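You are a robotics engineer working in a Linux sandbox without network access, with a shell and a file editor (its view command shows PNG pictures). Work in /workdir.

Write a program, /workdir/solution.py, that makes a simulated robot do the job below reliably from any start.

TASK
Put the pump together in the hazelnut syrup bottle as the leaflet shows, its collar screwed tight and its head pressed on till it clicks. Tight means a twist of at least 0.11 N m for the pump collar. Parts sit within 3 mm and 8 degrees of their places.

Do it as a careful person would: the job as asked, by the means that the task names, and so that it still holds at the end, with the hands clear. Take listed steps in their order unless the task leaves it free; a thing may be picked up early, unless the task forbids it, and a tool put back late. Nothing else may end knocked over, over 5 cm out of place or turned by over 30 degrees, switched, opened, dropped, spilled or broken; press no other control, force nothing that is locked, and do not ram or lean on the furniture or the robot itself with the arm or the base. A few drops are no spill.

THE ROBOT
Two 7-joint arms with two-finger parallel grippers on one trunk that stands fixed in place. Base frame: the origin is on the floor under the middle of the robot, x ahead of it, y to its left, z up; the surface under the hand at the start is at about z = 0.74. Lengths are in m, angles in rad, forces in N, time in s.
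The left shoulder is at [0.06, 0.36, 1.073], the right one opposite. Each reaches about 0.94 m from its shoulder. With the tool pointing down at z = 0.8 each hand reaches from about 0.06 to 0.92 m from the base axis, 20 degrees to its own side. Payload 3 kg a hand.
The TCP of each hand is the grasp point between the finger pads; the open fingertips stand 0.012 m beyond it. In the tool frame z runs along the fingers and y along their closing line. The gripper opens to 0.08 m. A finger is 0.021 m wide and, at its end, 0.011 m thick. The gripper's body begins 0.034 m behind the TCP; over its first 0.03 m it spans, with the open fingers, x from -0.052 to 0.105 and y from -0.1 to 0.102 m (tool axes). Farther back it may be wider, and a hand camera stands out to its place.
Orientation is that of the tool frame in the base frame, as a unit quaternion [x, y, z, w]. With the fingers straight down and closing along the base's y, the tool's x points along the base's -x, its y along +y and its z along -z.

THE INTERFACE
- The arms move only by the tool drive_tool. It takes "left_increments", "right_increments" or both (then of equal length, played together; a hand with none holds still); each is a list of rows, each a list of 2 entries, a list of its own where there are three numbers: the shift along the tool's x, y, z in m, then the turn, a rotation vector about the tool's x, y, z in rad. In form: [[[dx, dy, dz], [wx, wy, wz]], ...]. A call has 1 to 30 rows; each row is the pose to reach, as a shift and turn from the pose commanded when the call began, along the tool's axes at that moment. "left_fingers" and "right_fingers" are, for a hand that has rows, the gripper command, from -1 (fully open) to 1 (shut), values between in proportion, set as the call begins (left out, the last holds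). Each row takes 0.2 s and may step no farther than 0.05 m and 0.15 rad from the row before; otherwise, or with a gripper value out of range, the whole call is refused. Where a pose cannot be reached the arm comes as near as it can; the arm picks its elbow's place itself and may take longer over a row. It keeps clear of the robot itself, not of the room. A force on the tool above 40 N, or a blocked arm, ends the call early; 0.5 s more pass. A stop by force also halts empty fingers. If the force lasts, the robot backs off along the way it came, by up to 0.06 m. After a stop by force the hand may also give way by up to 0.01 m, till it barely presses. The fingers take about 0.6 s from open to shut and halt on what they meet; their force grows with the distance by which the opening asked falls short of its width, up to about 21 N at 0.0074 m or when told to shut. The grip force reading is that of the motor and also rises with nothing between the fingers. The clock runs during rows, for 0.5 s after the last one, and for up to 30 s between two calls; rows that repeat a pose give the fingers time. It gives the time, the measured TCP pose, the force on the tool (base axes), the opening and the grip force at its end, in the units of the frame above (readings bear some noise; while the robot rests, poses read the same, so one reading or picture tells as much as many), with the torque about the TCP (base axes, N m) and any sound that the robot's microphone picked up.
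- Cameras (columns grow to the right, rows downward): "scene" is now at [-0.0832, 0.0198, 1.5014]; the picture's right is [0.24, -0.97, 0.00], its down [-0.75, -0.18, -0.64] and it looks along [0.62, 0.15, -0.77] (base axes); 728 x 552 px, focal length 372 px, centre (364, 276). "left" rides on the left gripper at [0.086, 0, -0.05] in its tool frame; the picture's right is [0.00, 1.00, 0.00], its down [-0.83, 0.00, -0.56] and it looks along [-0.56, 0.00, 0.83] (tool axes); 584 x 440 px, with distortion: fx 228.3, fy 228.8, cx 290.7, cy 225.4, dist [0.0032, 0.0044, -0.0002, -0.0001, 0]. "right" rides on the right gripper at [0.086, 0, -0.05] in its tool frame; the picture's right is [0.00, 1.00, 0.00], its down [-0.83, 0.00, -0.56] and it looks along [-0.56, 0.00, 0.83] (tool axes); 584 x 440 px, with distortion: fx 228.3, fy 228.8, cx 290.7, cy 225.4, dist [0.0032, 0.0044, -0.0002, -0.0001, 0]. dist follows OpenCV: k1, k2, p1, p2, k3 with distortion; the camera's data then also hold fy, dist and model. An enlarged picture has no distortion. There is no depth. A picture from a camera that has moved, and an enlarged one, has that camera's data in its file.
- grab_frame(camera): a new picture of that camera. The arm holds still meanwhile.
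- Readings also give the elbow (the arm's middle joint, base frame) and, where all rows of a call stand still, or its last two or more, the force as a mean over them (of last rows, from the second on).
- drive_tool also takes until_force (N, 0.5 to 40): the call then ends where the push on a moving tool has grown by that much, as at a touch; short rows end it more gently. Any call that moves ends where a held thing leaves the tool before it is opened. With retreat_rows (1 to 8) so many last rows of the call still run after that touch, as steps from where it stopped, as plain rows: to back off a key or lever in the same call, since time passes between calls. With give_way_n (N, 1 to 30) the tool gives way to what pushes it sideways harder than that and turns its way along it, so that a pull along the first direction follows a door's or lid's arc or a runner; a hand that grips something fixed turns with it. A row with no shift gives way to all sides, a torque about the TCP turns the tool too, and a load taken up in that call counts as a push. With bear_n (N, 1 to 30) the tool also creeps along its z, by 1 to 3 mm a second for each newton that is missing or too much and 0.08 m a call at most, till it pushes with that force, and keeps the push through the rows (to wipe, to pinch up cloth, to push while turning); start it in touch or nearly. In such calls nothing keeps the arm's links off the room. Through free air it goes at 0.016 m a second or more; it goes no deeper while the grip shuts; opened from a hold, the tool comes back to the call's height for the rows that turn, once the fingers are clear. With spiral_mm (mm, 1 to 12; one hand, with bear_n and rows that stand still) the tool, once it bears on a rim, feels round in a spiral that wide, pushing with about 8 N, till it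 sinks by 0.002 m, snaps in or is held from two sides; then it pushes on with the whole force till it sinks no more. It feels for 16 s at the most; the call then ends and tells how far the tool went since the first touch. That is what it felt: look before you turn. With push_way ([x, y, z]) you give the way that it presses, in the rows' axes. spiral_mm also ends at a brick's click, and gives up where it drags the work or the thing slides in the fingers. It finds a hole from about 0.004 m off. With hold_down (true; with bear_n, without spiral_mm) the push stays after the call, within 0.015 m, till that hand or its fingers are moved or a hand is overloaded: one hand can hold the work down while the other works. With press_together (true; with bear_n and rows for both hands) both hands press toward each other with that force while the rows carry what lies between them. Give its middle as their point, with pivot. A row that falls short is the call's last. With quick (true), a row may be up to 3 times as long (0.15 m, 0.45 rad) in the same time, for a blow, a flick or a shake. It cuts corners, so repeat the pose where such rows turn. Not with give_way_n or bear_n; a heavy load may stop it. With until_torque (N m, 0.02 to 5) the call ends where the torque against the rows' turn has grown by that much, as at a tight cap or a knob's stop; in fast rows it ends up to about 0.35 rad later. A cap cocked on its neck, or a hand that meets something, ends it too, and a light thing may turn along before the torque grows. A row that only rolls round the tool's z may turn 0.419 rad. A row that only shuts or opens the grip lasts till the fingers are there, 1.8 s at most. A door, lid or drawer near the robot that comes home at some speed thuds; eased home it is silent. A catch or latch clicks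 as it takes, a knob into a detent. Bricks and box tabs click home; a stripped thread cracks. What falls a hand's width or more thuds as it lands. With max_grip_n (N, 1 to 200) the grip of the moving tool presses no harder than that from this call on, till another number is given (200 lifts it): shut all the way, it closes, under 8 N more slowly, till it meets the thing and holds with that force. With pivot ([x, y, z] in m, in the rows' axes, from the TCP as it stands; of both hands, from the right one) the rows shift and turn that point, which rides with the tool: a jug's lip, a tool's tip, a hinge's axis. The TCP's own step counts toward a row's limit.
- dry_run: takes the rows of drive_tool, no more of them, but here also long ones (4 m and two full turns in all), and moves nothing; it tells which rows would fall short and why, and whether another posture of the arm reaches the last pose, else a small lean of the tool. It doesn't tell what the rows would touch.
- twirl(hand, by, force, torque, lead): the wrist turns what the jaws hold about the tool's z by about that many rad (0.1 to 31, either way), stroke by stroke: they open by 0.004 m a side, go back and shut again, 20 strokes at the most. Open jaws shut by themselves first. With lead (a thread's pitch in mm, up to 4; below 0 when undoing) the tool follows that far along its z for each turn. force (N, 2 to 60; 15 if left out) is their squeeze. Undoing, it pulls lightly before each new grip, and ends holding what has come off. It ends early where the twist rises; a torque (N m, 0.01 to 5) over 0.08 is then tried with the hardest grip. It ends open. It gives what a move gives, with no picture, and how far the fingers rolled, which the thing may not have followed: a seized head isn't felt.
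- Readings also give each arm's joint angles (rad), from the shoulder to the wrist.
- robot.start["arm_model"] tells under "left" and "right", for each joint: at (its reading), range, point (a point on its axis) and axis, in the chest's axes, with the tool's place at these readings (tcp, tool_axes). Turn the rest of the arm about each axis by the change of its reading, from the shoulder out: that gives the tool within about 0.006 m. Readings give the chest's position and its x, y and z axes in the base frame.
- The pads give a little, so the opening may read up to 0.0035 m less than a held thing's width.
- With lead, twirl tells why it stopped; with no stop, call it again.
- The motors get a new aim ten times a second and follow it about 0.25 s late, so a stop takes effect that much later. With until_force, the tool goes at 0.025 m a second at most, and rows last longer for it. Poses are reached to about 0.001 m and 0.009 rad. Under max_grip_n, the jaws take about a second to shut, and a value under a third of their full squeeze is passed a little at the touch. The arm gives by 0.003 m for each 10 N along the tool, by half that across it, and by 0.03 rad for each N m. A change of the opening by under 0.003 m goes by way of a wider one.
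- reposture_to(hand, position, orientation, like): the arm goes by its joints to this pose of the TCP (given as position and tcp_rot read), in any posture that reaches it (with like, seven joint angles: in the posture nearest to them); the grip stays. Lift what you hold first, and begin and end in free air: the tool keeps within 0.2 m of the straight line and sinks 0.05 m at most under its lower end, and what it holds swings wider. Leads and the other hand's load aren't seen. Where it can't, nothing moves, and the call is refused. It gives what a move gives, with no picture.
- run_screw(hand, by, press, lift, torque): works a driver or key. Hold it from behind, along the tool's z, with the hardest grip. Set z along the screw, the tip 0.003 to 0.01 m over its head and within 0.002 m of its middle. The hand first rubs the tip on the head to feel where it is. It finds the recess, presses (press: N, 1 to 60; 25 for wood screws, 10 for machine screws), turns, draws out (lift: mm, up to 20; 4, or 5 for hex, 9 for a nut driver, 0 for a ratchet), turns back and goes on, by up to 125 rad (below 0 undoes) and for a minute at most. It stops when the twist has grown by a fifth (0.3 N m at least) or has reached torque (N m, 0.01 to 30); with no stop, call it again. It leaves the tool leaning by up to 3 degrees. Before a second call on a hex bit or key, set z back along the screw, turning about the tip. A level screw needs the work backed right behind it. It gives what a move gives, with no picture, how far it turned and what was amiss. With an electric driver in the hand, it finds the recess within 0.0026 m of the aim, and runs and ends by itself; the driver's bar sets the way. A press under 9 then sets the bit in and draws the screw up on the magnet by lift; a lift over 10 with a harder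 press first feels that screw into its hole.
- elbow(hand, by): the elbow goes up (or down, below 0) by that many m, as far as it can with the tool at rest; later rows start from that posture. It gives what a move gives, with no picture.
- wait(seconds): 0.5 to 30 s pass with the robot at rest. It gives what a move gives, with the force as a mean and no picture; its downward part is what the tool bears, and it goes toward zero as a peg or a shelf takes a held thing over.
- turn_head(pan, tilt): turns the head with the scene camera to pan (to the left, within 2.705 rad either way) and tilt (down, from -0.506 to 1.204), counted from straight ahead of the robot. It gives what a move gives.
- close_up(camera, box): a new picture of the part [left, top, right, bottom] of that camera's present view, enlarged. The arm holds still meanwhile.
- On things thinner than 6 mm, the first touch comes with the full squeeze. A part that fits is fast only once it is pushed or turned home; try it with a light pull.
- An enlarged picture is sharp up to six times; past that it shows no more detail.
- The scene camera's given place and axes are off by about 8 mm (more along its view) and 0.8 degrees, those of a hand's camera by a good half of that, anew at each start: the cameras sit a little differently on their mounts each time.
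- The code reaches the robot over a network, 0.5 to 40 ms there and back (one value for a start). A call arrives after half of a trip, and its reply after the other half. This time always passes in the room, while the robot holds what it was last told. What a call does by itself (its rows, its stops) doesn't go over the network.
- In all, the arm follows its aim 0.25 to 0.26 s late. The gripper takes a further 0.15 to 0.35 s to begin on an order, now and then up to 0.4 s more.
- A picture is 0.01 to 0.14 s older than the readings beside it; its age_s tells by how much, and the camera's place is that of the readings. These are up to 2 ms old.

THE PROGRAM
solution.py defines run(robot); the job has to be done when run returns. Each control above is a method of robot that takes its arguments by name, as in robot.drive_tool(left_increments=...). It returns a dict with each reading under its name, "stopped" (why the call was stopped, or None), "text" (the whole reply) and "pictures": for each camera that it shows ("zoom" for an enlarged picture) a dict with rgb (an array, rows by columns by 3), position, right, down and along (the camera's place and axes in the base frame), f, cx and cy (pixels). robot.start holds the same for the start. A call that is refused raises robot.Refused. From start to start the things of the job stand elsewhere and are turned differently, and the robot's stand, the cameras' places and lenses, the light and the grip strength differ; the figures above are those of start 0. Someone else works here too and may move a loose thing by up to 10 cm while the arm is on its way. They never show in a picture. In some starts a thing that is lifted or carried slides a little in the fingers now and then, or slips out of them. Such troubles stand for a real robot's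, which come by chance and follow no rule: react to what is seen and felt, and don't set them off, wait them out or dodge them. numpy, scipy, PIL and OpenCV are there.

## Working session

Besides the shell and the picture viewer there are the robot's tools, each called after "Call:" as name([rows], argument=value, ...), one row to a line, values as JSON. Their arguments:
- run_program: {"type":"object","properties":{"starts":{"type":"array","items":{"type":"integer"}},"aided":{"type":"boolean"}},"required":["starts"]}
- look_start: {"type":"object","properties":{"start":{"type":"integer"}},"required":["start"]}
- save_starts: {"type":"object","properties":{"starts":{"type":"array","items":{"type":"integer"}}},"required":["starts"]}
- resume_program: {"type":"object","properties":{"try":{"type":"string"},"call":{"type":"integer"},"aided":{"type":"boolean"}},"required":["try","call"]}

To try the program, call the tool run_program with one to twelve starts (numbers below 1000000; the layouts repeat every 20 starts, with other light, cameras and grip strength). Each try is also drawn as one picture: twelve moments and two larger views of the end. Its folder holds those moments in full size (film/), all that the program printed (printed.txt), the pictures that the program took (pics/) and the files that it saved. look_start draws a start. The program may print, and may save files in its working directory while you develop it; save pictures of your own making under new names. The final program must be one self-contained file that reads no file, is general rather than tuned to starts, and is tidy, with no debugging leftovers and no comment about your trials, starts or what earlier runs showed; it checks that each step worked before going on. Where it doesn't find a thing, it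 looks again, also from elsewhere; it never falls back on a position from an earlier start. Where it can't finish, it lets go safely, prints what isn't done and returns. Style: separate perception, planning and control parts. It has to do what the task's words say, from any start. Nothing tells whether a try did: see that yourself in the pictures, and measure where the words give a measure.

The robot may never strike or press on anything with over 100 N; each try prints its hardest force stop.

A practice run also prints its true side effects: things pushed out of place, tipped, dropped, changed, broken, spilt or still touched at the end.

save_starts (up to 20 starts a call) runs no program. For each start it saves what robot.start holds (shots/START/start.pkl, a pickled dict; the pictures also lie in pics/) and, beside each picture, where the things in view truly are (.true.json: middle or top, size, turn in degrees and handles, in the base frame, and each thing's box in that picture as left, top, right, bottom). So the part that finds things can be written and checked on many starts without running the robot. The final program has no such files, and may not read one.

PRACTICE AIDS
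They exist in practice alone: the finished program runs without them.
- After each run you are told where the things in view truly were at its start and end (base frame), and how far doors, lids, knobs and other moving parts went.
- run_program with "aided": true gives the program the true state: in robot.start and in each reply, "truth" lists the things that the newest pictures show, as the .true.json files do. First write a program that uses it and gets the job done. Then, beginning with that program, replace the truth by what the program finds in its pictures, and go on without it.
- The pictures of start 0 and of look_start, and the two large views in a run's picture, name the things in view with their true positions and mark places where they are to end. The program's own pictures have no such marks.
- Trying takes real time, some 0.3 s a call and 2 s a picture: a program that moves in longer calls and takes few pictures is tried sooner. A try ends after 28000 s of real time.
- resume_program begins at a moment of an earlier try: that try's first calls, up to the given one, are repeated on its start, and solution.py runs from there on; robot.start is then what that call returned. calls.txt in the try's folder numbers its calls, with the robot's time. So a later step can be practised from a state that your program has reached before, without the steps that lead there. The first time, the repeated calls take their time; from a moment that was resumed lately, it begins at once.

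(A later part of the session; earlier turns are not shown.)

Call:
run_program(starts=[23,24,26,28], aided=true)

```text
start 23: the program ran to its end; ended at 625 s after 525 calls; force stops 0; side effects: none; picture: runs/019_start23/film.png
truly, at the start (base frame, m): hazelnut syrup bottle middle [0.504, -0.141, 0.812], turned 47.0 degrees; pump barrel middle [0.449, 0.127, 0.825], turned -101.0 degrees; pump spring middle [0.339, -0.033, 0.758], turned 17.0 degrees; pump plunger middle [0.333, -0.139, 0.767], turned 126.0 degrees; pump collar middle [0.531, 0.092, 0.756], turned -128.0 degrees; pump head middle [0.558, -0.013, 0.753], turned 125.0 degrees; pump leaflet middle [0.726, -0.165, 0.873], turned -88.0 degrees; drying stand middle [0.435, 0.051, 0.773], turned -101.0 degrees; scrap tray middle [0.51, 0.46, 0.754], turned -90.0 degrees
truly, at the end (base frame, m): hazelnut syrup bottle middle [0.515, -0.135, 0.812], turned -75.0 degrees; pump barrel middle [0.515, -0.134, 0.824], turned 138.0 degrees; pump plunger middle [0.515, -0.134, 0.906], turned 6.0 degrees; pump collar middle [0.515, -0.135, 0.887], turned 111.0 degrees; pump head middle [0.497, -0.138, 0.934], turned -79.0 degrees; blue espresso cup middle [0.34, -0.69, 0.771], turned -85.0 degrees; worn burr middle [0.36, 0.46, 0.752], turned -70.0 degrees; green espresso cup middle [0.455, -0.685, 0.771], turned -110.0 degrees; scrap tray middle [0.51, 0.46, 0.754], turned -90.0 degrees
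r [[0.515, -0.135, 0.887], 111.0]
   label 90.99999999999999 0.0
    [466] track bottle su 0.62 vi 0.55 moved [-0.42  0.29 -0.07] err [-0.7  0.4  0.7] tilt 0.1/0 true [0.515, -0.135, 0.812] yaw -75.0 collar [[0.515, -0.135, 0.887], 111.0]
   label 137.99999999999997 0.0
    [469] track bottle su 0.88 vi 0.55 moved [-0.22 -0.38 -0.07] err [-0.3  0.6  0.7] tilt 0.1/0 true [0.515, -0.135, 0.812] yaw -75.0 collar [[0.515, -0.135, 0.887], 111.0]
   label -168.99999999999997 1.9295670986175537
    [472] track bottle su 0.82 vi 0.55 moved [-0.31 -0.34 -0.06] err [0.5 0.7 0.7] tilt 0.2/0 true [0.515, -0.135, 0.812] yaw -75.0 collar [[0.515, -0.135, 0.887], 111.0]
   label -168.99999999999997 1.9295670986175537
    [475] track bottle su 0.87 vi 0.55 moved [ 0.87 -0.06 -0.05] err [0.2 0.1 0.7] tilt 0.1/0 true [0.515, -0.135, 0.812] yaw -75.0 collar [[0.515, -0.135, 0.887], 111.0]
   label -168.99999999999997 1.9295670986175537
Done: find the label
  [476 t=552 real=984] choose_grasp ['head']
     -> left p [541.85 -24.23 761.71] yaw 33 lean 0 open 46
    [483] track head su 0.56 vi 1.00 moved [-2.34 -0.26 -0.03] err [-2.3  0.7 -0.7] tilt 0.5/0 true [0.558, -0.013, 0.753] dyaw -0.9
    [486] track head su 0.87 vi 1.00 moved [ 2.74  0.93 -0.06] err [ 0.5  0.1 -0.7] tilt 0.6/0 true [0.558, -0.013, 0.753] dyaw -0.7
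  [497 t=588 real=1020] insert ['left']
    [500] hold head su 0.89 vi 0.88 moved [-0.46  0.09 -0.72] pitch -0.2 w 28.8 err [ 0.8 -0.3 -0. ] tilt 0.4/0 true [0.496, -0.139, 0.977] dyaw -0.3
    [501] track bottle su 0.95 vi 0.55 moved [-1.2  -1.1  -0.03] err [1.5 1.  0.7] tilt 0.2/0 true [0.515, -0.135, 0.812] yaw -75.0 collar [[0.515, -0.135, 0.887], 111.0]
    [502] track plunger su 0.87 vi 0.44 moved [1.56 0.26 0.12] err [2.5 1.4 0.3] tilt 0.6/0 true [0.515, -0.135, 0.906]
   press 0.005 0.006769987008178324 [0.4 0.4 4.6] False
   press 0.0035 0.005069184226813461 [0.7 1.1 8.8] False
   press 0.002 0.0027691842268134925 [1.6 1.7 8.7] False
      [513] ['heard: snap']
   press 0.0004999999999999996 0.000969398747353134 [1.2 1.6 9.5] True
  [516 t=614 real=1066] confirm_seat ['head']
    [520] track bottle su 0.94 vi 0.55 moved [-0.24  0.14 -0.03] err [1.7 0.8 0.7] tilt 0.2/0 true [0.515, -0.135, 0.812] yaw -75.0 collar [[0.515, -0.135, 0.887], 111.0]
    [521] track head su 0.84 vi 1.00 moved [0.84 1.29 1.38] err [2.  0.2 1.1] tilt 3.3/3 true [0.497, -0.138, 0.934] dyaw 0.0
Done: press on the head
  [521 t=616 real=1073] finish []
The pump is put together.

start 24: the program ran to its end; ended at 543 s after 459 calls; force stops 0; side effects: none; picture: runs/019_start24/film.png
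truly, at the start (base frame, m): hazelnut syrup bottle middle [0.455, -0.155, 0.812], turned 175.0 degrees; pump barrel middle [0.53, 0.108, 0.825], turned -90.0 degrees; pump spring middle [0.483, 0.008, 0.758], turned -4.0 degrees; pump plunger middle [0.325, 0.026, 0.767], turned 144.0 degrees; pump collar middle [0.334, -0.096, 0.756], turned 15.0 degrees; pump head middle [0.621, 0.049, 0.753], turned 111.0 degrees; drying stand middle [0.53, 0.03, 0.773], turned -90.0 degrees; pump leaflet middle [0.818, -0.071, 0.873], turned -91.0 degrees; blue espresso cup middle [0.39, -0.69, 0.771], turned -85.0 degrees; green espresso cup middle [0.505, -0.685, 0.771], turned -110.0 degrees
truly, at the end (base frame, m): hazelnut syrup bottle middle [0.468, -0.144, 0.812], turned 81.0 degrees; pump barrel middle [0.468, -0.144, 0.824], turned 175.0 degrees; pump spring middle [0.468, -0.144, 0.861], turned -90.0 degrees; pump plunger middle [0.469, -0.144, 0.906], turned 48.0 degrees; pump collar middle [0.468, -0.144, 0.887], turned -79.0 degrees; pump head middle [0.488, -0.145, 0.934], turned 88.0 degrees; bean funnel middle [0.48, 0.63, 0.873], turned -90.0 degrees; blue espresso cup middle [0.39, -0.69, 0.771], turned -85.0 degrees; worn burr middle [0.41, 0.46, 0.752], turned -70.0 degrees; green espresso cup middle [0.505, -0.685, 0.771], turned -110.0 degrees
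0.99999999999999 0.0
    [403] track bottle su 0.80 vi 0.55 moved [-0.54 -0.42 -0.07] err [-0.4 -0.1  0.7] tilt 0.1/0 true [0.468, -0.144, 0.812] yaw 81.0 collar [[0.468, -0.144, 0.887], -79.0]
   label 129.0 3.9095399379730225
    [406] track bottle su 0.81 vi 0.55 moved [ 0.65 -0.29 -0.07] err [-0.4 -0.5  0.7] tilt 0.1/0 true [0.468, -0.144, 0.812] yaw 81.0 collar [[0.468, -0.144, 0.887], -79.0]
   label 167.0 0.9095001220703125
    [409] track bottle su 0.89 vi 0.55 moved [ 0.22  0.26 -0.08] err [-0.8 -0.3  0.7] tilt 0.1/0 true [0.468, -0.144, 0.812] yaw 81.0 collar [[0.468, -0.144, 0.887], -79.0]
   label -85.0 6.135504364967346
    [412] track bottle su 0.85 vi 0.55 moved [-0.43  0.31 -0.04] err [-0.4 -0.   0.7] tilt 0.1/0 true [0.468, -0.144, 0.812] yaw 81.0 collar [[0.468, -0.144, 0.887], -79.0]
   label -3.000000000000017 1.528923749923706
Done: find the label
  [413 t=485 real=841] choose_grasp ['head']
     -> right p [602.36  42.37 761.77] yaw -3 lean 0 open 46
    [419] track drying stand su 0.84 vi 1.00 moved [-0.02  0.4  -0.83] err [-0.1  0.8  5.6] tilt 0.9/0 true [0.53, 0.03, 0.773]
    [420] track head su 0.72 vi 1.00 moved [ 0.53 -0.59 -0.2 ] err [ 0.2 -0.3 -0.9] tilt 0.9/0 true [0.621, 0.049, 0.753] dyaw -0.3
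    [423] track head su 0.73 vi 1.00 moved [1.08 0.19 0.01] err [ 1.1 -0.1 -0.5] tilt 0.2/0 true [0.621, 0.049, 0.753] dyaw -0.1
  [434 t=516 real=873] insert ['right']
    [436] hold head su 0.91 vi 0.68 moved [ 1.19  0.09 -0.53] pitch 2.4 w 28.6 err [ 0.6 -0.5 -0.1] tilt 2.1/2 true [0.488, -0.14, 0.976] dyaw -1.3
    [437] track bottle su 0.91 vi 0.55 moved [-0.3  -0.22 -0.04] err [-0.1 -0.1  0.7] tilt 0.1/0 true [0.468, -0.144, 0.812] yaw 81.0 collar [[0.468, -0.144, 0.887], -79.0]
    [438] track plunger su 1.00 vi 0.44 moved [-1.63  1.89  0.21] err [-1.5 -0.1  0.1] tilt 6.1/0 true [0.468, -0.144, 0.906]
   press 0.005 0.006545063091746295 [-0.7  0.1  6.2] False
   press 0.0035 0.004844359963645406 [0.5 0.9 8.2] False
      [448] ['heard: snap']
   press 0.002 0.0013439329934235023 [-0.5 -0.2  8.9] True
  [451 t=534 real=904] confirm_seat ['head']
    [455] track bottle su 0.88 vi 0.55 moved [ 0.12 -0.04 -0.06] err [-0.  -0.1  0.7] tilt 0.1/0 true [0.468, -0.144, 0.812] yaw 81.0 collar [[0.468, -0.144, 0.887], -79.0]
    [456] track head su 0.83 vi 1.00 moved [ 0.01 -0.14  0.55] err [ 1.1 -0.4 -0.7] tilt 0.6/1 true [0.488, -0.145, 0.934] dyaw -0.6
Done: press on the head
  [456 t=537 real=909] finish []
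The pump is put together.

start 26: the program ran to its end; ended at 509 s after 403 calls; force stops 0; side effects: none; picture: runs/019_start26/film.png
truly, at the start (base frame, m): hazelnut syrup bottle middle [0.391, -0.079, 0.812], turned 172.0 degrees; pump barrel middle [0.585, 0.035, 0.825], turned -101.0 degrees; pump spring middle [0.311, 0.162, 0.758], turned 168.0 degrees; pump plunger middle [0.476, -0.15, 0.767], turned -31.0 degrees; pump collar middle [0.452, 0.203, 0.756], turned -46.0 degrees; pump head middle [0.299, 0.079, 0.753], turned 178.0 degrees; pump leaflet middle [0.782, -0.027, 0.873], turned -92.0 degrees; drying stand middle [0.57, -0.042, 0.773], turned -101.0 degrees; scrap tray middle [0.51, 0.51, 0.754], turned -90.0 degrees
truly, at the end (base frame, m): hazelnut syrup bottle middle [0.394, -0.088, 0.812], turned 129.0 degrees; pump barrel middle [0.395, -0.088, 0.824], turned -143.0 degrees; pump plunger middle [0.395, -0.089, 0.906], turned -79.0 degrees; pump collar middle [0.394, -0.088, 0.887], turned -89.0 degrees; pump head middle [0.414, -0.081, 0.933], turned 114.0 degrees; bean funnel middle [0.43, 0.68, 0.873], turned -90.0 degrees; blue espresso cup middle [0.34, -0.64, 0.771], turned -85.0 degrees; worn burr middle [0.36, 0.51, 0.752], turned -70.0 degrees; green espresso cup middle [0.455, -0.635, 0.771], turned -110.0 degrees; scrap tray middle [0.51, 0.51, 0.754], turned -90.0 degrees; red espresso cup middle [0.33, -0.75, 0.771], turned -78.0 degrees; yellow espresso cup middle [0.445, -0.745, 0.771], turned -65.0 degrees
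088, 0.887], -89.0]
   label -85.0 0.0
    [349] track bottle su 0.85 vi 0.55 moved [ 2.06 -0.91 -0.06] err [-0.7  2.7  0.7] tilt 0.2/0 true [0.394, -0.088, 0.812] yaw 128.0 collar [[0.394, -0.088, 0.887], -89.0]
   label -26.99999999999995 0.5263680219650269
    [352] track bottle su 0.83 vi 0.55 moved [ 0.93  1.35 -0.05] err [1.  1.8 0.7] tilt 0.2/0 true [0.394, -0.088, 0.812] yaw 128.0 collar [[0.394, -0.088, 0.887], -89.0]
   label 24.000000000000007 5.262039422988892
    [355] track bottle su 0.76 vi 0.55 moved [-1.39  1.61 -0.06] err [0.1 0.3 0.7] tilt 0.1/0 true [0.394, -0.088, 0.812] yaw 128.0 collar [[0.394, -0.088, 0.887], -89.0]
   label 24.000000000000007 1.4312775135040283
    [358] track bottle su 0.88 vi 0.55 moved [-1.45 -1.59 -0.06] err [-1.8 -0.2  0.7] tilt 0.0/0 true [0.394, -0.088, 0.812] yaw 128.0 collar [[0.394, -0.088, 0.887], -89.0]
   label 24.000000000000007 1.4312775135040283
Done: find the label
  [359 t=449 real=760] choose_grasp ['head']
     -> left p [297.98  60.66 763.92] yaw -69 lean -15 open 46
    [364] track head su 0.92 vi 1.00 moved [ 1.05 -1.06 -0.14] err [ 0.3  0.8 -0.9] tilt 0.7/0 true [0.299, 0.079, 0.753] dyaw -0.5
    [367] track head su 0.77 vi 1.00 moved [-0.13 -0.31 -0.18] err [ 0.6  0.6 -1. ] tilt 0.4/0 true [0.299, 0.079, 0.753] dyaw -0.5
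  [377 t=477 real=787] insert ['left']
    [379] hold head su 0.88 vi 0.90 moved [ 1.4  -0.31 -0.59] pitch 2.0 w 28.9 err [ 0.8 -0.3  0.8] tilt 2.3/1 true [0.411, -0.082, 0.978] dyaw 0.9
    [380] track bottle su 0.75 vi 0.52 moved [ 2.6  -0.3  -0.04] err [0.2 2.2 0.7] tilt 0.1/0 true [0.394, -0.088, 0.812] yaw 128.0 collar [[0.394, -0.088, 0.887], -89.0]
    [381] track plunger su 0.95 vi 0.43 moved [3.41 1.46 0.18] err [-0.7  1.8  0.3] tilt 2.4/0 true [0.394, -0.089, 0.906]
   press 0.005 0.006778500151539579 [-0.4  2.4  5.4] False
   press 0.0035 0.005377513543588286 [-0.5  1.4  7.8] False
   press 0.002 0.0023803097422240294 [-0.3  2.2  8.4] False
      [391] ['heard: snap']
   press 0.0004999999999999996 0.0010811212899535239 [-0.4  1.1  8.4] True
  [394 t=498 real=821] confirm_seat ['head']
    [398] track bottle su 0.68 vi 0.55 moved [ 0.08 -0.43 -0.01] err [0.4 2.5 0.7] tilt 0.2/0 true [0.394, -0.088, 0.812] yaw 129.0 collar [[0.394, -0.088, 0.887], -89.0]
    [399] track head su 0.87 vi 1.00 moved [ 1.24 -0.48  0.76] err [1.3 1.5 0.1] tilt 1.5/3 true [0.414, -0.081, 0.933] dyaw 0.3
Done: press on the head
  [399 t=501 real=827] finish []
The pump is put together.

start 28: the program ran to its end; ended at 1162 s after 1142 calls; force stops 0; side effects: none; picture: runs/019_start28/film.png
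truly, at the start (base frame, m): hazelnut syrup bottle middle [0.531, -0.113, 0.812], turned -32.0 degrees; pump barrel middle [0.588, 0.153, 0.825], turned -98.0 degrees; pump spring middle [0.624, 0.231, 0.758], turned -178.0 degrees; pump plunger middle [0.41, 0.067, 0.767], turned 11.0 degrees; pump collar middle [0.398, 0.248, 0.756], turned -177.0 degrees; pump head middle [0.422, 0.142, 0.753], turned -40.0 degrees; pump leaflet middle [0.826, -0.077, 0.873], turned -86.0 degrees; drying stand middle [0.577, 0.075, 0.773], turned -98.0 degrees; worn burr middle [0.46, 0.51, 0.752], turned -70.0 degrees; scrap tray middle [0.61, 0.51, 0.754], turned -90.0 degrees
truly, at the end (base frame, m): hazelnut syrup bottle middle [0.595, -0.173, 0.812], turned 135.0 degrees; pump barrel middle [0.595, -0.173, 0.824], turned 74.0 degrees; pump plunger middle [0.595, -0.173, 0.906], turned 170.0 degrees; pump collar middle [0.595, -0.173, 0.887], turned -11.0 degrees; pump head middle [0.422, 0.142, 0.753], turned -40.0 degrees; bean funnel middle [0.53, 0.68, 0.873], turned -90.0 degrees; blue espresso cup middle [0.44, -0.64, 0.771], turned -85.0 degrees; worn burr middle [0.46, 0.51, 0.752], turned -70.0 degrees; red espresso cup middle [0.43, -0.75, 0.771], turned -78.0 degrees; green espresso cup middle [0.555, -0.635, 0.771], turned -110.0 degrees
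.887], 2.0]
      [1077] stopped: stopped in row 3 (left hand): the torque grew by the amount asked; the commanded pose is n
   turn 17 0.3 6.000000000000005 [ 0.1 -0.8  0.2] [ 0.02 -0.08  0.05] stopped in row 3 (left hand): the torque grew by the amount asked; the commanded pose is now the measured one
   stroke 5 True 6.49999999999995
    [1083] track bottle su 0.77 vi 0.60 moved [ 2.01 -2.21 -0.11] err [1.2 0.7 0.6] tilt 0.0/0 true [0.591, -0.17, 0.812] yaw 147.0 collar [[0.591, -0.17, 0.887], 2.0]
      [1091] stopped: stopped in row 2 (left hand): the torque grew by the amount asked; the commanded pose is n
   turn 17 0.3 5.899999999999905 [-0.7 -1.1  2.2] [-0.04  0.1   0.03] stopped in row 2 (left hand): the torque grew by the amount asked; the commanded pose is now the measured one
   stroke 6 True 6.39999999999985
    [1097] track bottle su 0.81 vi 0.60 moved [ 0.69 -1.72 -0.08] err [0.4 0.7 0.7] tilt 0.0/0 true [0.592, -0.171, 0.812] yaw 144.0 collar [[0.592, -0.171, 0.887], -2.0]
      [1104] stopped: stopped in row 2 (left hand): the torque grew by the amount asked; the commanded pose is n
   turn 17 0.3 5.899999999999905 [-0.5 -0.8  0.2] [-0.03  0.13  0.  ] stopped in row 2 (left hand): the torque grew by the amount asked; the commanded pose is now the measured one
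   stroke 7 True 6.49999999999995
    [1110] track bottle su 0.83 vi 0.59 moved [ 1.45 -0.01 -0.1 ] err [0.6 0.3 0.7] tilt 0.0/0 true [0.593, -0.171, 0.812] yaw 142.0 collar [[0.593, -0.171, 0.887], -3.0]
      [1119] stopped: stopped in row 2 (left hand): the torque grew by the amount asked; the commanded pose is n
   turn 17 0.3 5.899999999999905 [-0.1  0.4  0.7] [ 0.   -0.02  0.01] stopped in row 2 (left hand): the torque grew by the amount asked; the commanded pose is now the measured one
   stroke 8 True 6.49999999999995
    [1125] track bottle su 0.61 vi 0.60 moved [ 0.89 -1.82 -0.11] err [0.3 1.3 0.6] tilt 0.0/0 true [0.595, -0.173, 0.812] yaw 138.0 collar [[0.595, -0.173, 0.887], -8.0]
      [1134] stopped: stopped in row 2 (left hand): the torque grew by the amount asked; the commanded pose is n
   turn 17 0.3 6.49999999999995 [ 1.  -0.3  0.5] [-0.01  0.14  0.  ] stopped in row 2 (left hand): the torque grew by the amount asked; the commanded pose is now the measured one
   stroke 9 True 6.999999999999895
Could not screw the collar tight yet: the collar does not get tight
  [1138 t=1154 real=1825] finish []
Not done: screw the collar tight, find the label, press on the head
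```

```bash
cd /workdir; for s in 23 26; do echo == $s; sed -n '/screw_down/,/find_label/p' runs/019_start$s/printed.txt | sed 's/track bottle su.*err//; s/stopped in row \([0-9]*\).*hand): the \([a-z]*\).*/STOP \1 \2/' | grep -v "stopped:" | cut -c1-170 | head -75; done
```

```text
== 23
  [212 t=235 real=359] screw_down []
    [216]  [-0.2  0.3  0.7] tilt 0.2/0 true [0.503, -0.142, 0.812] yaw 47.0 collar [[0.503, -0.142, 0.896], -128.0]
   turn 16 0.3 6.399999999999961 [ 1.4 -1.1 10.1] [-0.07  0.1  -0.02] None
   stroke 0 False 6.599999999999939
    [230]  [0.8 0.4 0.7] tilt 0.1/0 true [0.503, -0.142, 0.812] yaw 44.0 collar [[0.503, -0.142, 0.894], -43.0]
   turn 17 0.3 3.4999999999999476 [-3.6 -1.7 21. ] [-0.05  0.03 -0.02] None
   stroke 1 False 3.0999999999998806
    [245]  [0.7 0.8 0.7] tilt 0.1/0 true [0.503, -0.142, 0.812] yaw 44.0 collar [[0.503, -0.142, 0.892], 24.0]
   turn 12 0.3 1.0000000000000009 [-3.1 -1.9 21.7] [-0.24 -0.01 -0.04] None
   turn 14 0.1 0.0 [-5.3  1.4 21.7] [-0.13  0.3   0.  ] None
   stroke 2 False 0.7999999999999119
    [261]  [0.8 0.4 0.7] tilt 0.1/0 true [0.504, -0.142, 0.812] yaw 41.0 collar [[0.504, -0.142, 0.889], 98.0]
   turn 30 0.1 -1.0000000000000009 [-3.7  0.5 21.6] [-0.16  0.04  0.03] None
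   turn 20 0.1 -1.4000000000000679 [-1.   0.8  0.8] [0.   0.03 0.02] STOP 9 torque
   twist -0.04 [-6.  -1.8 28. ]
   twist 0.03 [-4.   0.4 29.1]
   twist 0.025 [-2.6  1.6 26.6]
   twist 0.09 [-2.6  1.1 27. ]
   twist 0.14 [-1.   2.3 26.8]
   twist 0.15000000000000002 [-1.5 -0.3 28.7]
   twist 0.15000000000000002 [-1.9  0.1 25.5]
   stroke 3 True -1.6000000000001569
    [307]  [0.3 0.5 0.7] tilt 0.1/0 true [0.505, -0.14, 0.812] yaw 29.0 collar [[0.505, -0.14, 0.887], -145.0]
   turn 30 0.1 -1.5000000000000568 [ 0.1 -1.1  0.9] [-0.05 -0.05  0.03] STOP 2 torque
   twist 0.01 [-6.6 -0.9 26.8]
   twist 0.005 [-5.8  1.2 26.7]
   twist 0.035 [-3.5  3.5 27.2]
   twist 0.06 [-0.2  4.1 26.2]
   twist 0.07500000000000001 [ 1.9  3.2 25.6]
   twist 0.095 [ 2.   1.4 26. ]
   twist 0.075 [ 2.5  0.7 26.5]
   stroke 4 True -1.7000000000001458
    [343]  [0.1 0.8 0.7] tilt 0.1/0 true [0.507, -0.138, 0.812] yaw 6.0 collar [[0.507, -0.138, 0.887], -169.0]
   turn 30 0.1 -0.8000000000000229 [-0.3  0.4  0.4] [ 0.03 -0.06 -0.01] STOP 3 torque
   twist 0.0 [-4.6  0.1 26.4]
   twist 0.04 [-4.3  2.5 26.4]
   twist 0.065 [-2.2  4.4 27.2]
   twist 0.025 [-0.2  2.9 25. ]
   twist 0.045000000000000005 [ 2.1  1.6 26. ]
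   twist 0.13 [ 0.9 -0.1 26.3]
   twist 0.14500000000000002 [ 0.   1.4 25.7]
   stroke 5 True -1.6000000000001569
    [383]  [0.6 0.2 0.7] tilt 0.1/0 true [0.511, -0.136, 0.812] yaw -27.0 collar [[0.511, -0.136, 0.887], 159.0]
   turn 30 0.1 -1.5000000000000568 [-0.3 -0.4  0.9] [ 0.    0.03 -0.02] STOP 3 torque
   twist 0.005 [-4.8  1.  25.8]
   twist 0.015 [-4.8  2.5 27.3]
   twist 0.035 [-4.   2.7 27.1]
   twist 0.1 [-1.1  4.5 27.1]
   twist 0.065 [ 1.4  4.2 26.5]
   twist 0.030000000000000002 [ 3.5  2.9 26.5]
   twist 0.055 [ 3.6  0.5 26.4]
   stroke 6 True -2.3000000000000798
    [419]  [0.2 0.6 0.7] tilt 0.1/0 true [0.513, -0.134, 0.812] yaw -53.0 collar [[0.513, -0.134, 0.887], 132.0]
   turn 30 0.1 -1.5000000000000568 [-0.3 -0.4  0.9] [-0.02  0.05  0.02] STOP 2 torque
   twist 0.030000000000000002 [-5.1 -0.5 24.4]
   twist 0.035 [-4.2  1.4 25.9]
   twist 0.02 [-3.3  1.4 26.7]
   twist 0.125 [-0.6  1.3 27.5]
   twist 0.11000000000000001 [ 0.5  2.9 26.9]
   twist 0.265 [ 0.9  0.3 25.8]
   stroke 7 True -2.000000000000113
    [456]  [0.2 0.1 0.7] tilt 0.2/0 true [0.515, -0.135, 0.812] yaw -75.0 collar [[0.515, -0.135, 0.887], 111.0]
    [457] track collar su 0.83 vi 0.90 moved [1.18 0.64 2.49] err [-1.2 -0.1  3. ] tilt 1.1/0 true [0.515, -0.135, 0.887]
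Done: screw the collar tight
  [457 t=527 real=948] find_label []
== 26
  [215 t=255 real=388] screw_down []
    [218]  [-1.6 -0.3  0.7] tilt 0.0/0 true [0.391, -0.079, 0.812] yaw 172.0 collar [[0.391, -0.079, 0.896], -46.0]
   turn 17 0.3 6.899999999999906 [ 1.5 -0.8  9.6] [ 0.12 -0.14 -0.06] None
   stroke 0 False 7.399999999999851
    [233]  [-0.7 -0.5  0.7] tilt 0.1/0 true [0.39, -0.081, 0.812] yaw 162.0 collar [[0.39, -0.081, 0.894], 22.0]
   turn 15 0.3 4.4999999999999485 [ 2.   2.4 18.7] [ 0.   -0.09  0.01] None
   stroke 1 False 3.8999999999999035
    [248]  [0.1 0.2 0.7] tilt 0.0/0 true [0.39, -0.082, 0.812] yaw 162.0 collar [[0.39, -0.082, 0.892], 124.0]
   turn 13 0.3 0.5999999999999339 [ 1.5  3.6 21.1] [ 0.16 -0.06 -0.08] None
   turn 8 0.1 0.19999999999997797 [ 1.6  3.2 19.9] [0.13 0.24 0.  ] None
   stroke 2 False 0.7999999999999119
    [263]  [-1.1  0.4  0.7] tilt 0.0/0 true [0.39, -0.082, 0.812] yaw 161.0 collar [[0.39, -0.082, 0.89], -146.0]
   turn 30 0.1 -1.2000000000000899 [ 1.6  2.8 19.9] [0.19 0.16 0.  ] None
   turn 17 0.1 -1.8000000000000238 [1.  1.4 1.6] [0.02 0.01 0.03] STOP 16 torque
   twist 0.060000000000000005 [ 1.1  5.  27.9]
   twist 0.055 [ 3.9  0.4 26.7]
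   twist 0.035 [ 3.6 -1.  26.2]
   twist 0.060000000000000005 [ 3.1  0.4 26.4]
   twist 0.05 [ 3.7 -1.  27. ]
   twist 0.08499999999999999 [ 1.1 -3.1 26.3]
   twist 0.060000000000000005 [ 0.  -3.4 27.1]
   stroke 3 True -2.100000000000102
    [301]  [-0.4 -0.5  0.6] tilt 0.1/0 true [0.391, -0.085, 0.812] yaw 148.0 collar [[0.391, -0.085, 0.888], -66.0]
   turn 30 0.1 -1.8000000000000238 [-1.1 -0.6  0.8] [ 0.01 -0.01  0.05] STOP 2 torque
   twist 0.01 [-1.9  5.5 25.3]
   twist 0.05 [ 1.6  4.2 26.2]
   twist 0.045000000000000005 [ 1.5  1.8 26.6]
   twist 0.16 [ 2.3  1.  25.7]
   twist 0.16 [-1.   0.  28.6]
   stroke 4 True -1.8000000000001348
    [339]  [-0.  -0.4  0.7] tilt 0.1/0 true [0.394, -0.088, 0.812] yaw 128.0 collar [[0.394, -0.088, 0.887], -89.0]
    [340] track collar su 0.94 vi 0.89 moved [-0.73  0.02  2.19] err [-0.9 -0.3  2.7] tilt 0.7/0 true [0.394, -0.088, 0.887]
Done: screw the collar tight
  [340 t=424 real=726] find_label []
```

```bash
cd /workdir; for s in 23 24 26 28; do echo == $s; sed -n '1,/screw_down/p' runs/019_start$s/printed.txt | grep -v "identify\|drying\|stopped:\|^Done\|choose_grasp" | cut -c1-150 | sed 's/ true.*//' ; done
```

```text
== 23
     -> left p [449.35 126.88 901.75] yaw 0 lean 0 open 37
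    [46] track barrel su 0.68 vi 0.84 moved [-2.03  0.11  0.48] err [-1.3  0.1  0.5] tilt 2.0/0
    [49] track barrel su 0.77 vi 0.84 moved [0.6  0.03 0.34] err [-1.5  0.3  0.9] tilt 1.5/0
  [60 t=61 real=112] insert ['left']
    [62] hold barrel su 0.82 vi 0.83 moved [-2.87 -0.54 -1.5 ] pitch -2.3 w 19.6 err [-2.5 -0.2  2.5] tilt 2.4/2
    [63] track bottle su 0.72 vi 1.00 moved [ 1.51  0.35 -0.01] err [-0.5 -0.2  0.7] tilt 0.1/0
   short 2.6330435274065644 [-0.5  0.  -0.5]
  [80 t=87 real=148] confirm_seat ['barrel']
    [84] track bottle su 0.70 vi 1.00 moved [ 0.25 -0.03 -0.04] err [-0.5 -0.2  0.7] tilt 0.0/0
    [85] track barrel su 0.84 vi 0.54 moved [ 0.73 -0.1   2.61] err [-1.3 -0.3  2.6] tilt 0.5/0
     -> right p [338.89 -33.87 773.31] yaw 30 lean 0 open 31
    [92] track spring su 0.68 vi 1.00 moved [-1.22  0.62 -0.03] err [-1.2  0.5 -0. ] tilt 0.3/0
    [95] track spring su 0.62 vi 1.00 moved [1.05 0.4  0.06] err [0.  0.3 0. ] tilt 0.8/0
  [106 t=122 real=188] insert ['right']
    [108] hold spring su 0.61 vi 0.94 moved [-0.38  0.01 -0.11] pitch -1.7 w 13.9 err [-0.1  0.4 -0.2] tilt 1.8/1
    [109] track bottle su 0.77 vi 0.72 moved [-0.68 -0.04 -0.06] err [-1.2  0.1  0.7] tilt 0.1/0
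    [110] track barrel su 0.62 vi 0.54 moved [2.81 0.94 0.23] err [0.4 0.1 0.2] tilt 0.9/0
   short 0.5083304504112096 [-0.8 -1.1 -0.7]
  [122 t=139 real=218] confirm_seat ['spring']
    [127] track barrel su 0.51 vi 0.81 moved [-0.22  0.77  0.07] err [-0.1  0.9  0.3] tilt 1.3/0
   coils 0.5888678
     -> right p [ 332.55 -140.1   789.13] yaw 0 lean -15 open 26
    [132] track plunger su 0.95 vi 1.00 moved [0.54 1.15 0.07] err [0.1 0.3 0.1] tilt 0.2/0
    [135] track plunger su 0.90 vi 1.00 moved [ 0.29 -0.35  0.23] err [ 0.3 -0.1  0.3] tilt 0.1/0
  [146 t=165 real=249] insert ['right']
    [148] hold plunger su 0.96 vi 0.71 moved [ 0.4   0.31 -0.45] pitch -0.0 w 9.0 err [ 0.2 -0.1  0.8] tilt 0.2/0
    [149] track bottle su 0.75 vi 0.76 moved [ 0.56  0.29 -0.07] err [-0.5  0.1  0.7] tilt 0.0/0
    [150] track barrel su 0.54 vi 0.56 moved [-0.12  0.12  0.33] err [0.6 0.4 0.5] tilt 1.1/0
   short 0.8803480819107312 [ 1.2  0.8 -0.5]
  [162 t=181 real=275] confirm_seat ['plunger']
    [166] track bottle su 0.68 vi 0.79 moved [-0.32 -0.22 -0.04] err [-1.  -0.2  0.7] tilt 0.1/0
    [167] track plunger su 0.97 vi 0.52 moved [-1.23 -0.71  0.99] err [-1.3  0.1  1. ] tilt 1.7/0
     -> right p [530.6   91.46 772.82] yaw 0 lean 0 open 45
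    [172] track collar su 0.62 vi 1.00 moved [-0.59  0.04  0.17] err [-0.9 -0.5  0.9] tilt 0.8/0
    [175] track collar su 0.69 vi 1.00 moved [0.53 0.08 0.39] err [-0.3 -0.4  1.2] tilt 1.0/0
  [186 t=210 real=312] insert ['right']
    [188] hold collar su 0.82 vi 0.73 moved [ 0.57  0.01 -1.12] pitch -1.3 w 27.9 err [-1.1 -0.2  1.3] tilt 1.3/1
    [189] track bottle su 0.68 vi 0.78 moved [-0.04  0.3  -0.05] err [-0.9  0.1  0.7] tilt 0.0/0
    [190] track plunger su 1.00 vi 0.51 moved [-1.29 -0.11  0.13] err [-1.6  0.3  0.1] tilt 3.9/0
   short 1.5707821279211664 [-1.1 -0.4  0.1]
  [207 t=232 real=353] confirm_seat ['collar']
    [211] track bottle su 0.61 vi 0.79 moved [-0.44 -0.77 -0.06] err [-0.5  0.3  0.7] tilt 0.1/0
    [212] track collar su 0.91 vi 0.89 moved [-0.76 -0.03  2.07] err [-1.3  0.3  2.6] tilt 0.5/0
  [212 t=235 real=359] screw_down []
== 24
     -> left p [529.94 108.24 901.8 ] yaw 0 lean 0 open 37
    [45] track barrel su 0.70 vi 0.84 moved [-0.68 -0.3   0.53] err [-1.5  0.2  0.6] tilt 1.8/0
    [48] track barrel su 0.76 vi 0.84 moved [0.23 0.11 0.34] err [-1.8  0.3  1. ] tilt 1.4/0
  [58 t=56 real=102] insert ['left']
    [60] hold barrel su 0.77 vi 0.82 moved [ 1.15 -0.04  0.13] pitch 0.1 w 19.7 err [-3.1  0.2  2.7] tilt 0.4/1
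    [61] track bottle su 0.75 vi 0.97 moved [-0.22  0.61 -0.02] err [-1.  -0.2  0.7] tilt 0.1/0
   short 2.3681575234361096 [-1.7 -0.4  0.4]
  [77 t=80 real=136] confirm_seat ['barrel']
    [81] track bottle su 0.66 vi 1.00 moved [ 0.45  0.   -0.01] err [-0.7 -0.1  0.7] tilt 0.0/0
    [82] track barrel su 0.82 vi 0.54 moved [-0.31 -0.02  2.71] err [-2.1 -0.1  2.7] tilt 0.1/0
     -> right p [483.04   7.66 773.31] yaw 30 lean 0 open 31
    [90] track spring su 0.66 vi 1.00 moved [0.85 0.89 0.  ] err [ 1.2 -0.1  0. ] tilt 0.3/0
    [93] track spring su 0.59 vi 1.00 moved [-0.99 -0.38 -0.  ] err [-0.1  0.1  0. ] tilt 0.5/0
  [104 t=117 real=177] insert ['right']
    [106] hold spring su 0.59 vi 0.96 moved [-0.3  -0.03  0.25] pitch -0.5 w 14.2 err [-0.4 -0.2 -0.3] tilt 0.3/1
    [107] track bottle su 0.88 vi 0.73 moved [ 0.47 -0.64 -0.02] err [-0.7 -0.3  0.7] tilt 0.1/0
    [108] track barrel su 0.55 vi 0.54 moved [2.45 2.22 0.37] err [0.8 0.2 0.4] tilt 0.7/0
   short -0.9863062508990161 [-0.6 -0.8  0.4]
  [120 t=134 real=202] confirm_seat ['spring']
    [125] track barrel su 0.51 vi 0.76 moved [-1.43 -0.61  0.13] err [-0.1  0.6  0.5] tilt 0.4/0
   coils 0.52848715
     -> right p [325.28  26.42 786.82] yaw 0 lean 0 open 26
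    [130] track plunger su 0.92 vi 1.00 moved [-0.23 -0.56  0.09] err [ 0.  -0.2  0.1] tilt 0.1/0
    [133] track plunger su 0.94 vi 1.00 moved [0.56 0.26 0.3 ] err [0.7 0.1 0.4] tilt 0.4/0
  [144 t=160 real=232] insert ['right']
    [146] hold plunger su 0.95 vi 0.75 moved [0.29 0.06 0.01] pitch 0.1 w 9.0 err [0.2 0.4 0.3] tilt 0.4/0
    [147] track bottle su 0.72 vi 0.79 moved [-0.16  0.15 -0.03] err [-0.5 -0.7  0.7] tilt 0.1/0
    [148] track barrel su 0.63 vi 0.54 moved [ 1.7  -0.87  0.23] err [1.1 0.2 0.6] tilt 1.1/0
   short 0.6940590463720975 [ 0.1 -0.6  0.8]
  [160 t=175 real=257] confirm_seat ['plunger']
    [164] track bottle su 0.67 vi 0.78 moved [ 0.15  0.13 -0.05] err [-0.2 -0.5  0.7] tilt 0.0/0
    [165] track plunger su 0.89 vi 0.51 moved [ 0.53  0.01 -0.03] err [ 0.1 -0.4 -0. ] tilt 1.7/0
     -> right p [333.87 -96.86 775.08] yaw 0 lean -15 open 45
    [170] track collar su 0.65 vi 1.00 moved [0.8  0.17 0.11] err [ 0.5 -0.6  0.9] tilt 0.8/0
    [173] track collar su 0.68 vi 1.00 moved [0.17 0.1  0.36] err [ 0.8 -0.6  1.2] tilt 1.3/0
  [183 t=203 real=290] insert ['right']
    [185] hold collar su 0.88 vi 0.84 moved [ 1.17 -0.36 -1.06] pitch -1.5 w 28.6 err [-0.3  0.1  2.2] tilt 1.8/1
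    [186] track bottle su 0.76 vi 0.78 moved [-0.21  0.03 -0.04] err [-0.5 -0.4  0.7] tilt 0.0/0
    [187] track plunger su 0.86 vi 0.43 moved [-2.74  0.18  0.08] err [-1.7 -0.3  0. ] tilt 4.2/0
   short 2.165775976124884 [-0.2 -0.2 -0.8]
  [200 t=221 real=323] confirm_seat ['collar']
    [204] track bottle su 0.62 vi 0.80 moved [-0.7  -0.76 -0.04] err [-0.3 -0.3  0.7] tilt 0.1/0
    [205] track collar su 0.88 vi 0.89 moved [-0.63 -0.13  2.39] err [-1.  -0.3  2.9] tilt 0.7/0
  [205 t=224 real=328] screw_down []
== 26
     -> left p [583.99  35.33 901.55] yaw 0 lean 0 open 37
    [52] track barrel su 0.67 vi 0.84 moved [-2.07 -0.22  0.46] err [-1.2 -0.5  0.5] tilt 1.7/0
    [55] track barrel su 0.76 vi 0.84 moved [ 0.68 -0.04  0.31] err [-0.9 -0.5  0.8] tilt 1.4/0
  [65 t=74 real=140] insert ['left']
    [67] hold barrel su 0.68 vi 0.84 moved [-2.62  0.35 -1.69] pitch -2.2 w 20.1 err [-1.7 -0.2  2. ] tilt 2.0/1
    [68] track bottle su 0.67 vi 1.00 moved [-0.05 -0.01 -0.02] err [-0.4  0.5  0.7] tilt 0.1/0
   short 2.704076353646667 [0.1 0.5 0.4]
  [84 t=100 real=172] confirm_seat ['barrel']
    [88] track bottle su 0.58 vi 1.00 moved [ 0.1  -0.29 -0.06] err [-0.4  0.2  0.7] tilt 0.0/0
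    [89] track barrel su 0.81 vi 0.55 moved [-1.41  0.12  2.17] err [-1.8  0.3  2.2] tilt 0.1/0
     -> right p [311.27 163.48 773.39] yaw 0 lean 0 open 31
    [96] track spring su 0.67 vi 1.00 moved [ 0.03 -1.34 -0.  ] err [ 0.5  0.3 -0. ] tilt 0.4/0
    [99] track spring su 0.66 vi 1.00 moved [ 0.28 -0.22 -0.02] err [ 0.7 -0.  -0. ] tilt 0.5/0
  [110 t=137 real=211] insert ['right']
    [112] hold spring su 0.63 vi 0.95 moved [-0.02 -0.02 -0.08] pitch 0.3 w 14.0 err [ 1.  -0.3  0.2] tilt 0.1/0
    [113] track bottle su 0.78 vi 0.75 moved [ 0.36  0.21 -0.06] err [-0.1  0.5  0.7] tilt 0.0/0
    [114] track barrel su 0.57 vi 0.54 moved [2.01 0.11 0.39] err [0.5 0.6 0.4] tilt 0.1/0
   short 0.24065749068236109 [-0.8  0.1 -0.2]
  [126 t=154 real=238] confirm_seat ['spring']
    [131] track barrel su 0.55 vi 0.83 moved [-1.18  2.02  0.46] err [-0.5  1.8  0.8] tilt 0.7/0
   coils 0.5231901
     -> right p [ 476.02 -150.15  786.84] yaw 0 lean 0 open 26
    [137] track plunger su 0.97 vi 1.00 moved [0.27 0.17 0.12] err [0.2 0.  0.1] tilt 0.1/0
    [140] track plunger su 0.97 vi 1.00 moved [0.26 0.68 0.16] err [0.5 0.7 0.3] tilt 0.3/0
  [151 t=181 real=273] insert ['right']
    [153] hold plunger su 0.96 vi 0.74 moved [ 0.51 -0.42 -1.11] pitch -0.7 w 9.0 err [-1.1 -0.1  1.7] tilt 0.8/0
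    [154] track bottle su 0.79 vi 0.78 moved [-0.49  0.21 -0.05] err [-0.7  0.6  0.7] tilt 0.1/0
    [155] track barrel su 0.68 vi 0.56 moved [ 0.51 -0.08  0.32] err [0.  0.6 0.7] tilt 0.5/0
   short 1.2006129996773307 [-0.4 -0.8  0.9]
  [167 t=197 real=298] confirm_seat ['plunger']
    [171] track bottle su 0.83 vi 0.74 moved [ 0.17 -0.14 -0.03] err [-0.4  0.5  0.7] tilt 0.1/0
    [172] track plunger su 1.00 vi 0.53 moved [ 0.55 -0.29  1.82] err [-0.6  0.2  1.8] tilt 1.7/0
     -> left p [452.34 202.63 772.94] yaw 0 lean 0 open 45
    [178] track collar su 0.66 vi 1.00 moved [-1.09  0.05  0.17] err [-0.6 -0.4  1. ] tilt 0.8/0
    [181] track collar su 0.77 vi 1.00 moved [ 0.44 -0.02  0.35] err [-0.1 -0.5  1.3] tilt 1.0/0
  [192 t=231 real=339] insert ['left']
    [194] hold collar su 0.82 vi 0.84 moved [ 0.37 -0.13 -0.43] pitch -1.2 w 28.4 err [-0.2 -0.3  0.8] tilt 1.2/1
    [195] track bottle su 0.85 vi 0.78 moved [-0.06  0.33 -0.05] err [-0.6  0.8  0.7] tilt 0.2/0
    [196] track plunger su 0.86 vi 0.49 moved [-2.85 -0.33  0.12] err [-1.7  0.2  0.1] tilt 2.2/0
   short 1.3633256280159989 [ 0.2 -2.2  0. ]
  [210 t=252 real=381] confirm_seat ['collar']
    [214] track bottle su 0.66 vi 0.78 moved [-0.26 -0.96 -0.06] err [-0.8 -0.1  0.7] tilt 0.1/0
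    [215] track collar su 0.89 vi 0.89 moved [-0.75 -0.11  2.21] err [-1.6 -0.2  2.7] tilt 0.5/0
  [215 t=255 real=388] screw_down []
== 28
     -> left p [588.   152.6  901.74] yaw 0 lean 0 open 37
    [49] track barrel su 0.71 vi 0.84 moved [-1.16  0.3   0.47] err [-1.3 -0.4  0.5] tilt 1.8/0
    [52] track barrel su 0.84 vi 0.84 moved [0.03 0.15 0.17] err [-1.7 -0.2  0.7] tilt 1.5/0
  [63 t=59 real=110] insert ['left']
    [65] hold barrel su 0.68 vi 0.84 moved [ 0.74  1.32 -0.19] pitch 0.3 w 19.3 err [-1.8  0.3  1.2] tilt 0.6/2
    [66] track bottle su 0.71 vi 0.97 moved [ 1.82 -1.32 -0.03] err [0.2 0.8 0.7] tilt 0.1/0
   short 1.2446530155054703 [ 0.6  0.7 -0.5]
  [84 t=85 real=145] confirm_seat ['barrel']
    [88] track bottle su 0.68 vi 1.00 moved [ 0.29 -0.06 -0.04] err [0.4 0.7 0.7] tilt 0.0/0
    [89] track barrel su 0.79 vi 0.54 moved [-1.25 -0.82  2.48] err [-1.1 -0.1  2.5] tilt 0.2/0
     -> left p [623.74 230.99 773.34] yaw 30 lean 0 open 31
    [94] track spring su 0.65 vi 1.00 moved [0.91 0.88 0.04] err [1.2 0.4 0. ] tilt 0.3/0
    [97] track spring su 0.65 vi 1.00 moved [-1.26 -0.67 -0.01] err [-0.1  0.5  0. ] tilt 0.6/0
  [108 t=112 real=174] insert ['left']
    [110] hold spring su 0.66 vi 0.95 moved [ 0.67  0.02 -0.73] pitch 5.4 w 14.0 err [ 0.7 -0.2  0.5] tilt 5.4/1
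    [111] track bottle su 0.79 vi 0.75 moved [-0.29  0.31 -0.04] err [0.6 0.7 0.7] tilt 0.1/0
    [112] track barrel su 0.59 vi 0.54 moved [3.56 0.74 0.26] err [ 1.5 -0.3  0.2] tilt 0.9/0
   short 0.29525700176247227 [-0.6 -0.6 -0.1]
  [123 t=129 real=202] confirm_seat ['spring']
    [128] track barrel su 0.52 vi 0.83 moved [-1.24 -1.95  0.16] err [-0.6 -1.5  0.4] tilt 0.7/0
   coils 0.4712219
     -> left p [409.66  67.09 786.83] yaw 0 lean 0 open 26
    [133] track plunger su 0.98 vi 1.00 moved [0.61 0.01 0.13] err [0.2 0.  0.1] tilt 0.0/0
    [136] track plunger su 1.00 vi 1.00 moved [-0.08  0.26  0.27] err [0.1 0.3 0.4] tilt 0.0/0
  [147 t=156 real=233] insert ['left']
    [149] hold plunger su 0.95 vi 0.76 moved [-0.04 -0.18 -0.7 ] pitch -0.4 w 9.2 err [ 0.2 -0.1  0.7] tilt 0.6/0
    [150] track bottle su 0.77 vi 0.72 moved [ 0.2  -0.61 -0.09] err [0.2 0.4 0.7] tilt 0.1/0
    [151] track barrel su 0.62 vi 0.54 moved [1.4  0.9  0.21] err [2.4 0.1 0.4] tilt 1.3/0
   short 1.1084162104791906 [-0.3 -0.6  1.2]
  [162 t=171 real=258] confirm_seat ['plunger']
    [166] track bottle su 0.83 vi 0.77 moved [-0.04  0.31 -0.07] err [0.2 0.7 0.7] tilt 0.1/0
    [167] track plunger su 0.90 vi 0.51 moved [1.   1.24 0.01] err [ 0.8 -0.   0. ] tilt 1.1/0
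     -> left p [397.3  248.14 772.98] yaw 0 lean 0 open 45
    [172] track collar su 0.63 vi 1.00 moved [ 0.39 -0.13  0.17] err [-0.4  0.   0.9] tilt 1.0/0
    [175] track collar su 0.80 vi 1.00 moved [-0.04  0.02  0.37] err [-0.4  0.1  1.3] tilt 0.9/0
  [186 t=200 real=292] insert ['left']
    [188] hold collar su 0.83 vi 0.74 moved [ 0.56 -0.14 -0.54] pitch -1.3 w 27.7 err [-1.  -0.1  1.5] tilt 1.1/1
    [189] track bottle su 0.79 vi 0.78 moved [-0.21 -0.21 -0.07] err [-0.   0.5  0.7] tilt 0.1/0
    [190] track plunger su 0.97 vi 0.51 moved [-1.76  0.45  0.03] err [-0.2  0.1 -0. ] tilt 3.1/0
   short 1.3461229581522849 [-0.5 -0.4  0.6]
  [207 t=222 real=339] confirm_seat ['collar']
    [211] track bottle su 0.67 vi 0.78 moved [-0.28  0.64 -0.05] err [-0.3  0.1  0.7] tilt 0.1/0
    [212] track collar su 0.88 vi 0.89 moved [-0.71 -0.07  2.12] err [-1.1  0.1  2.6] tilt 0.8/0
  [212 t=225 real=345] screw_down []
```

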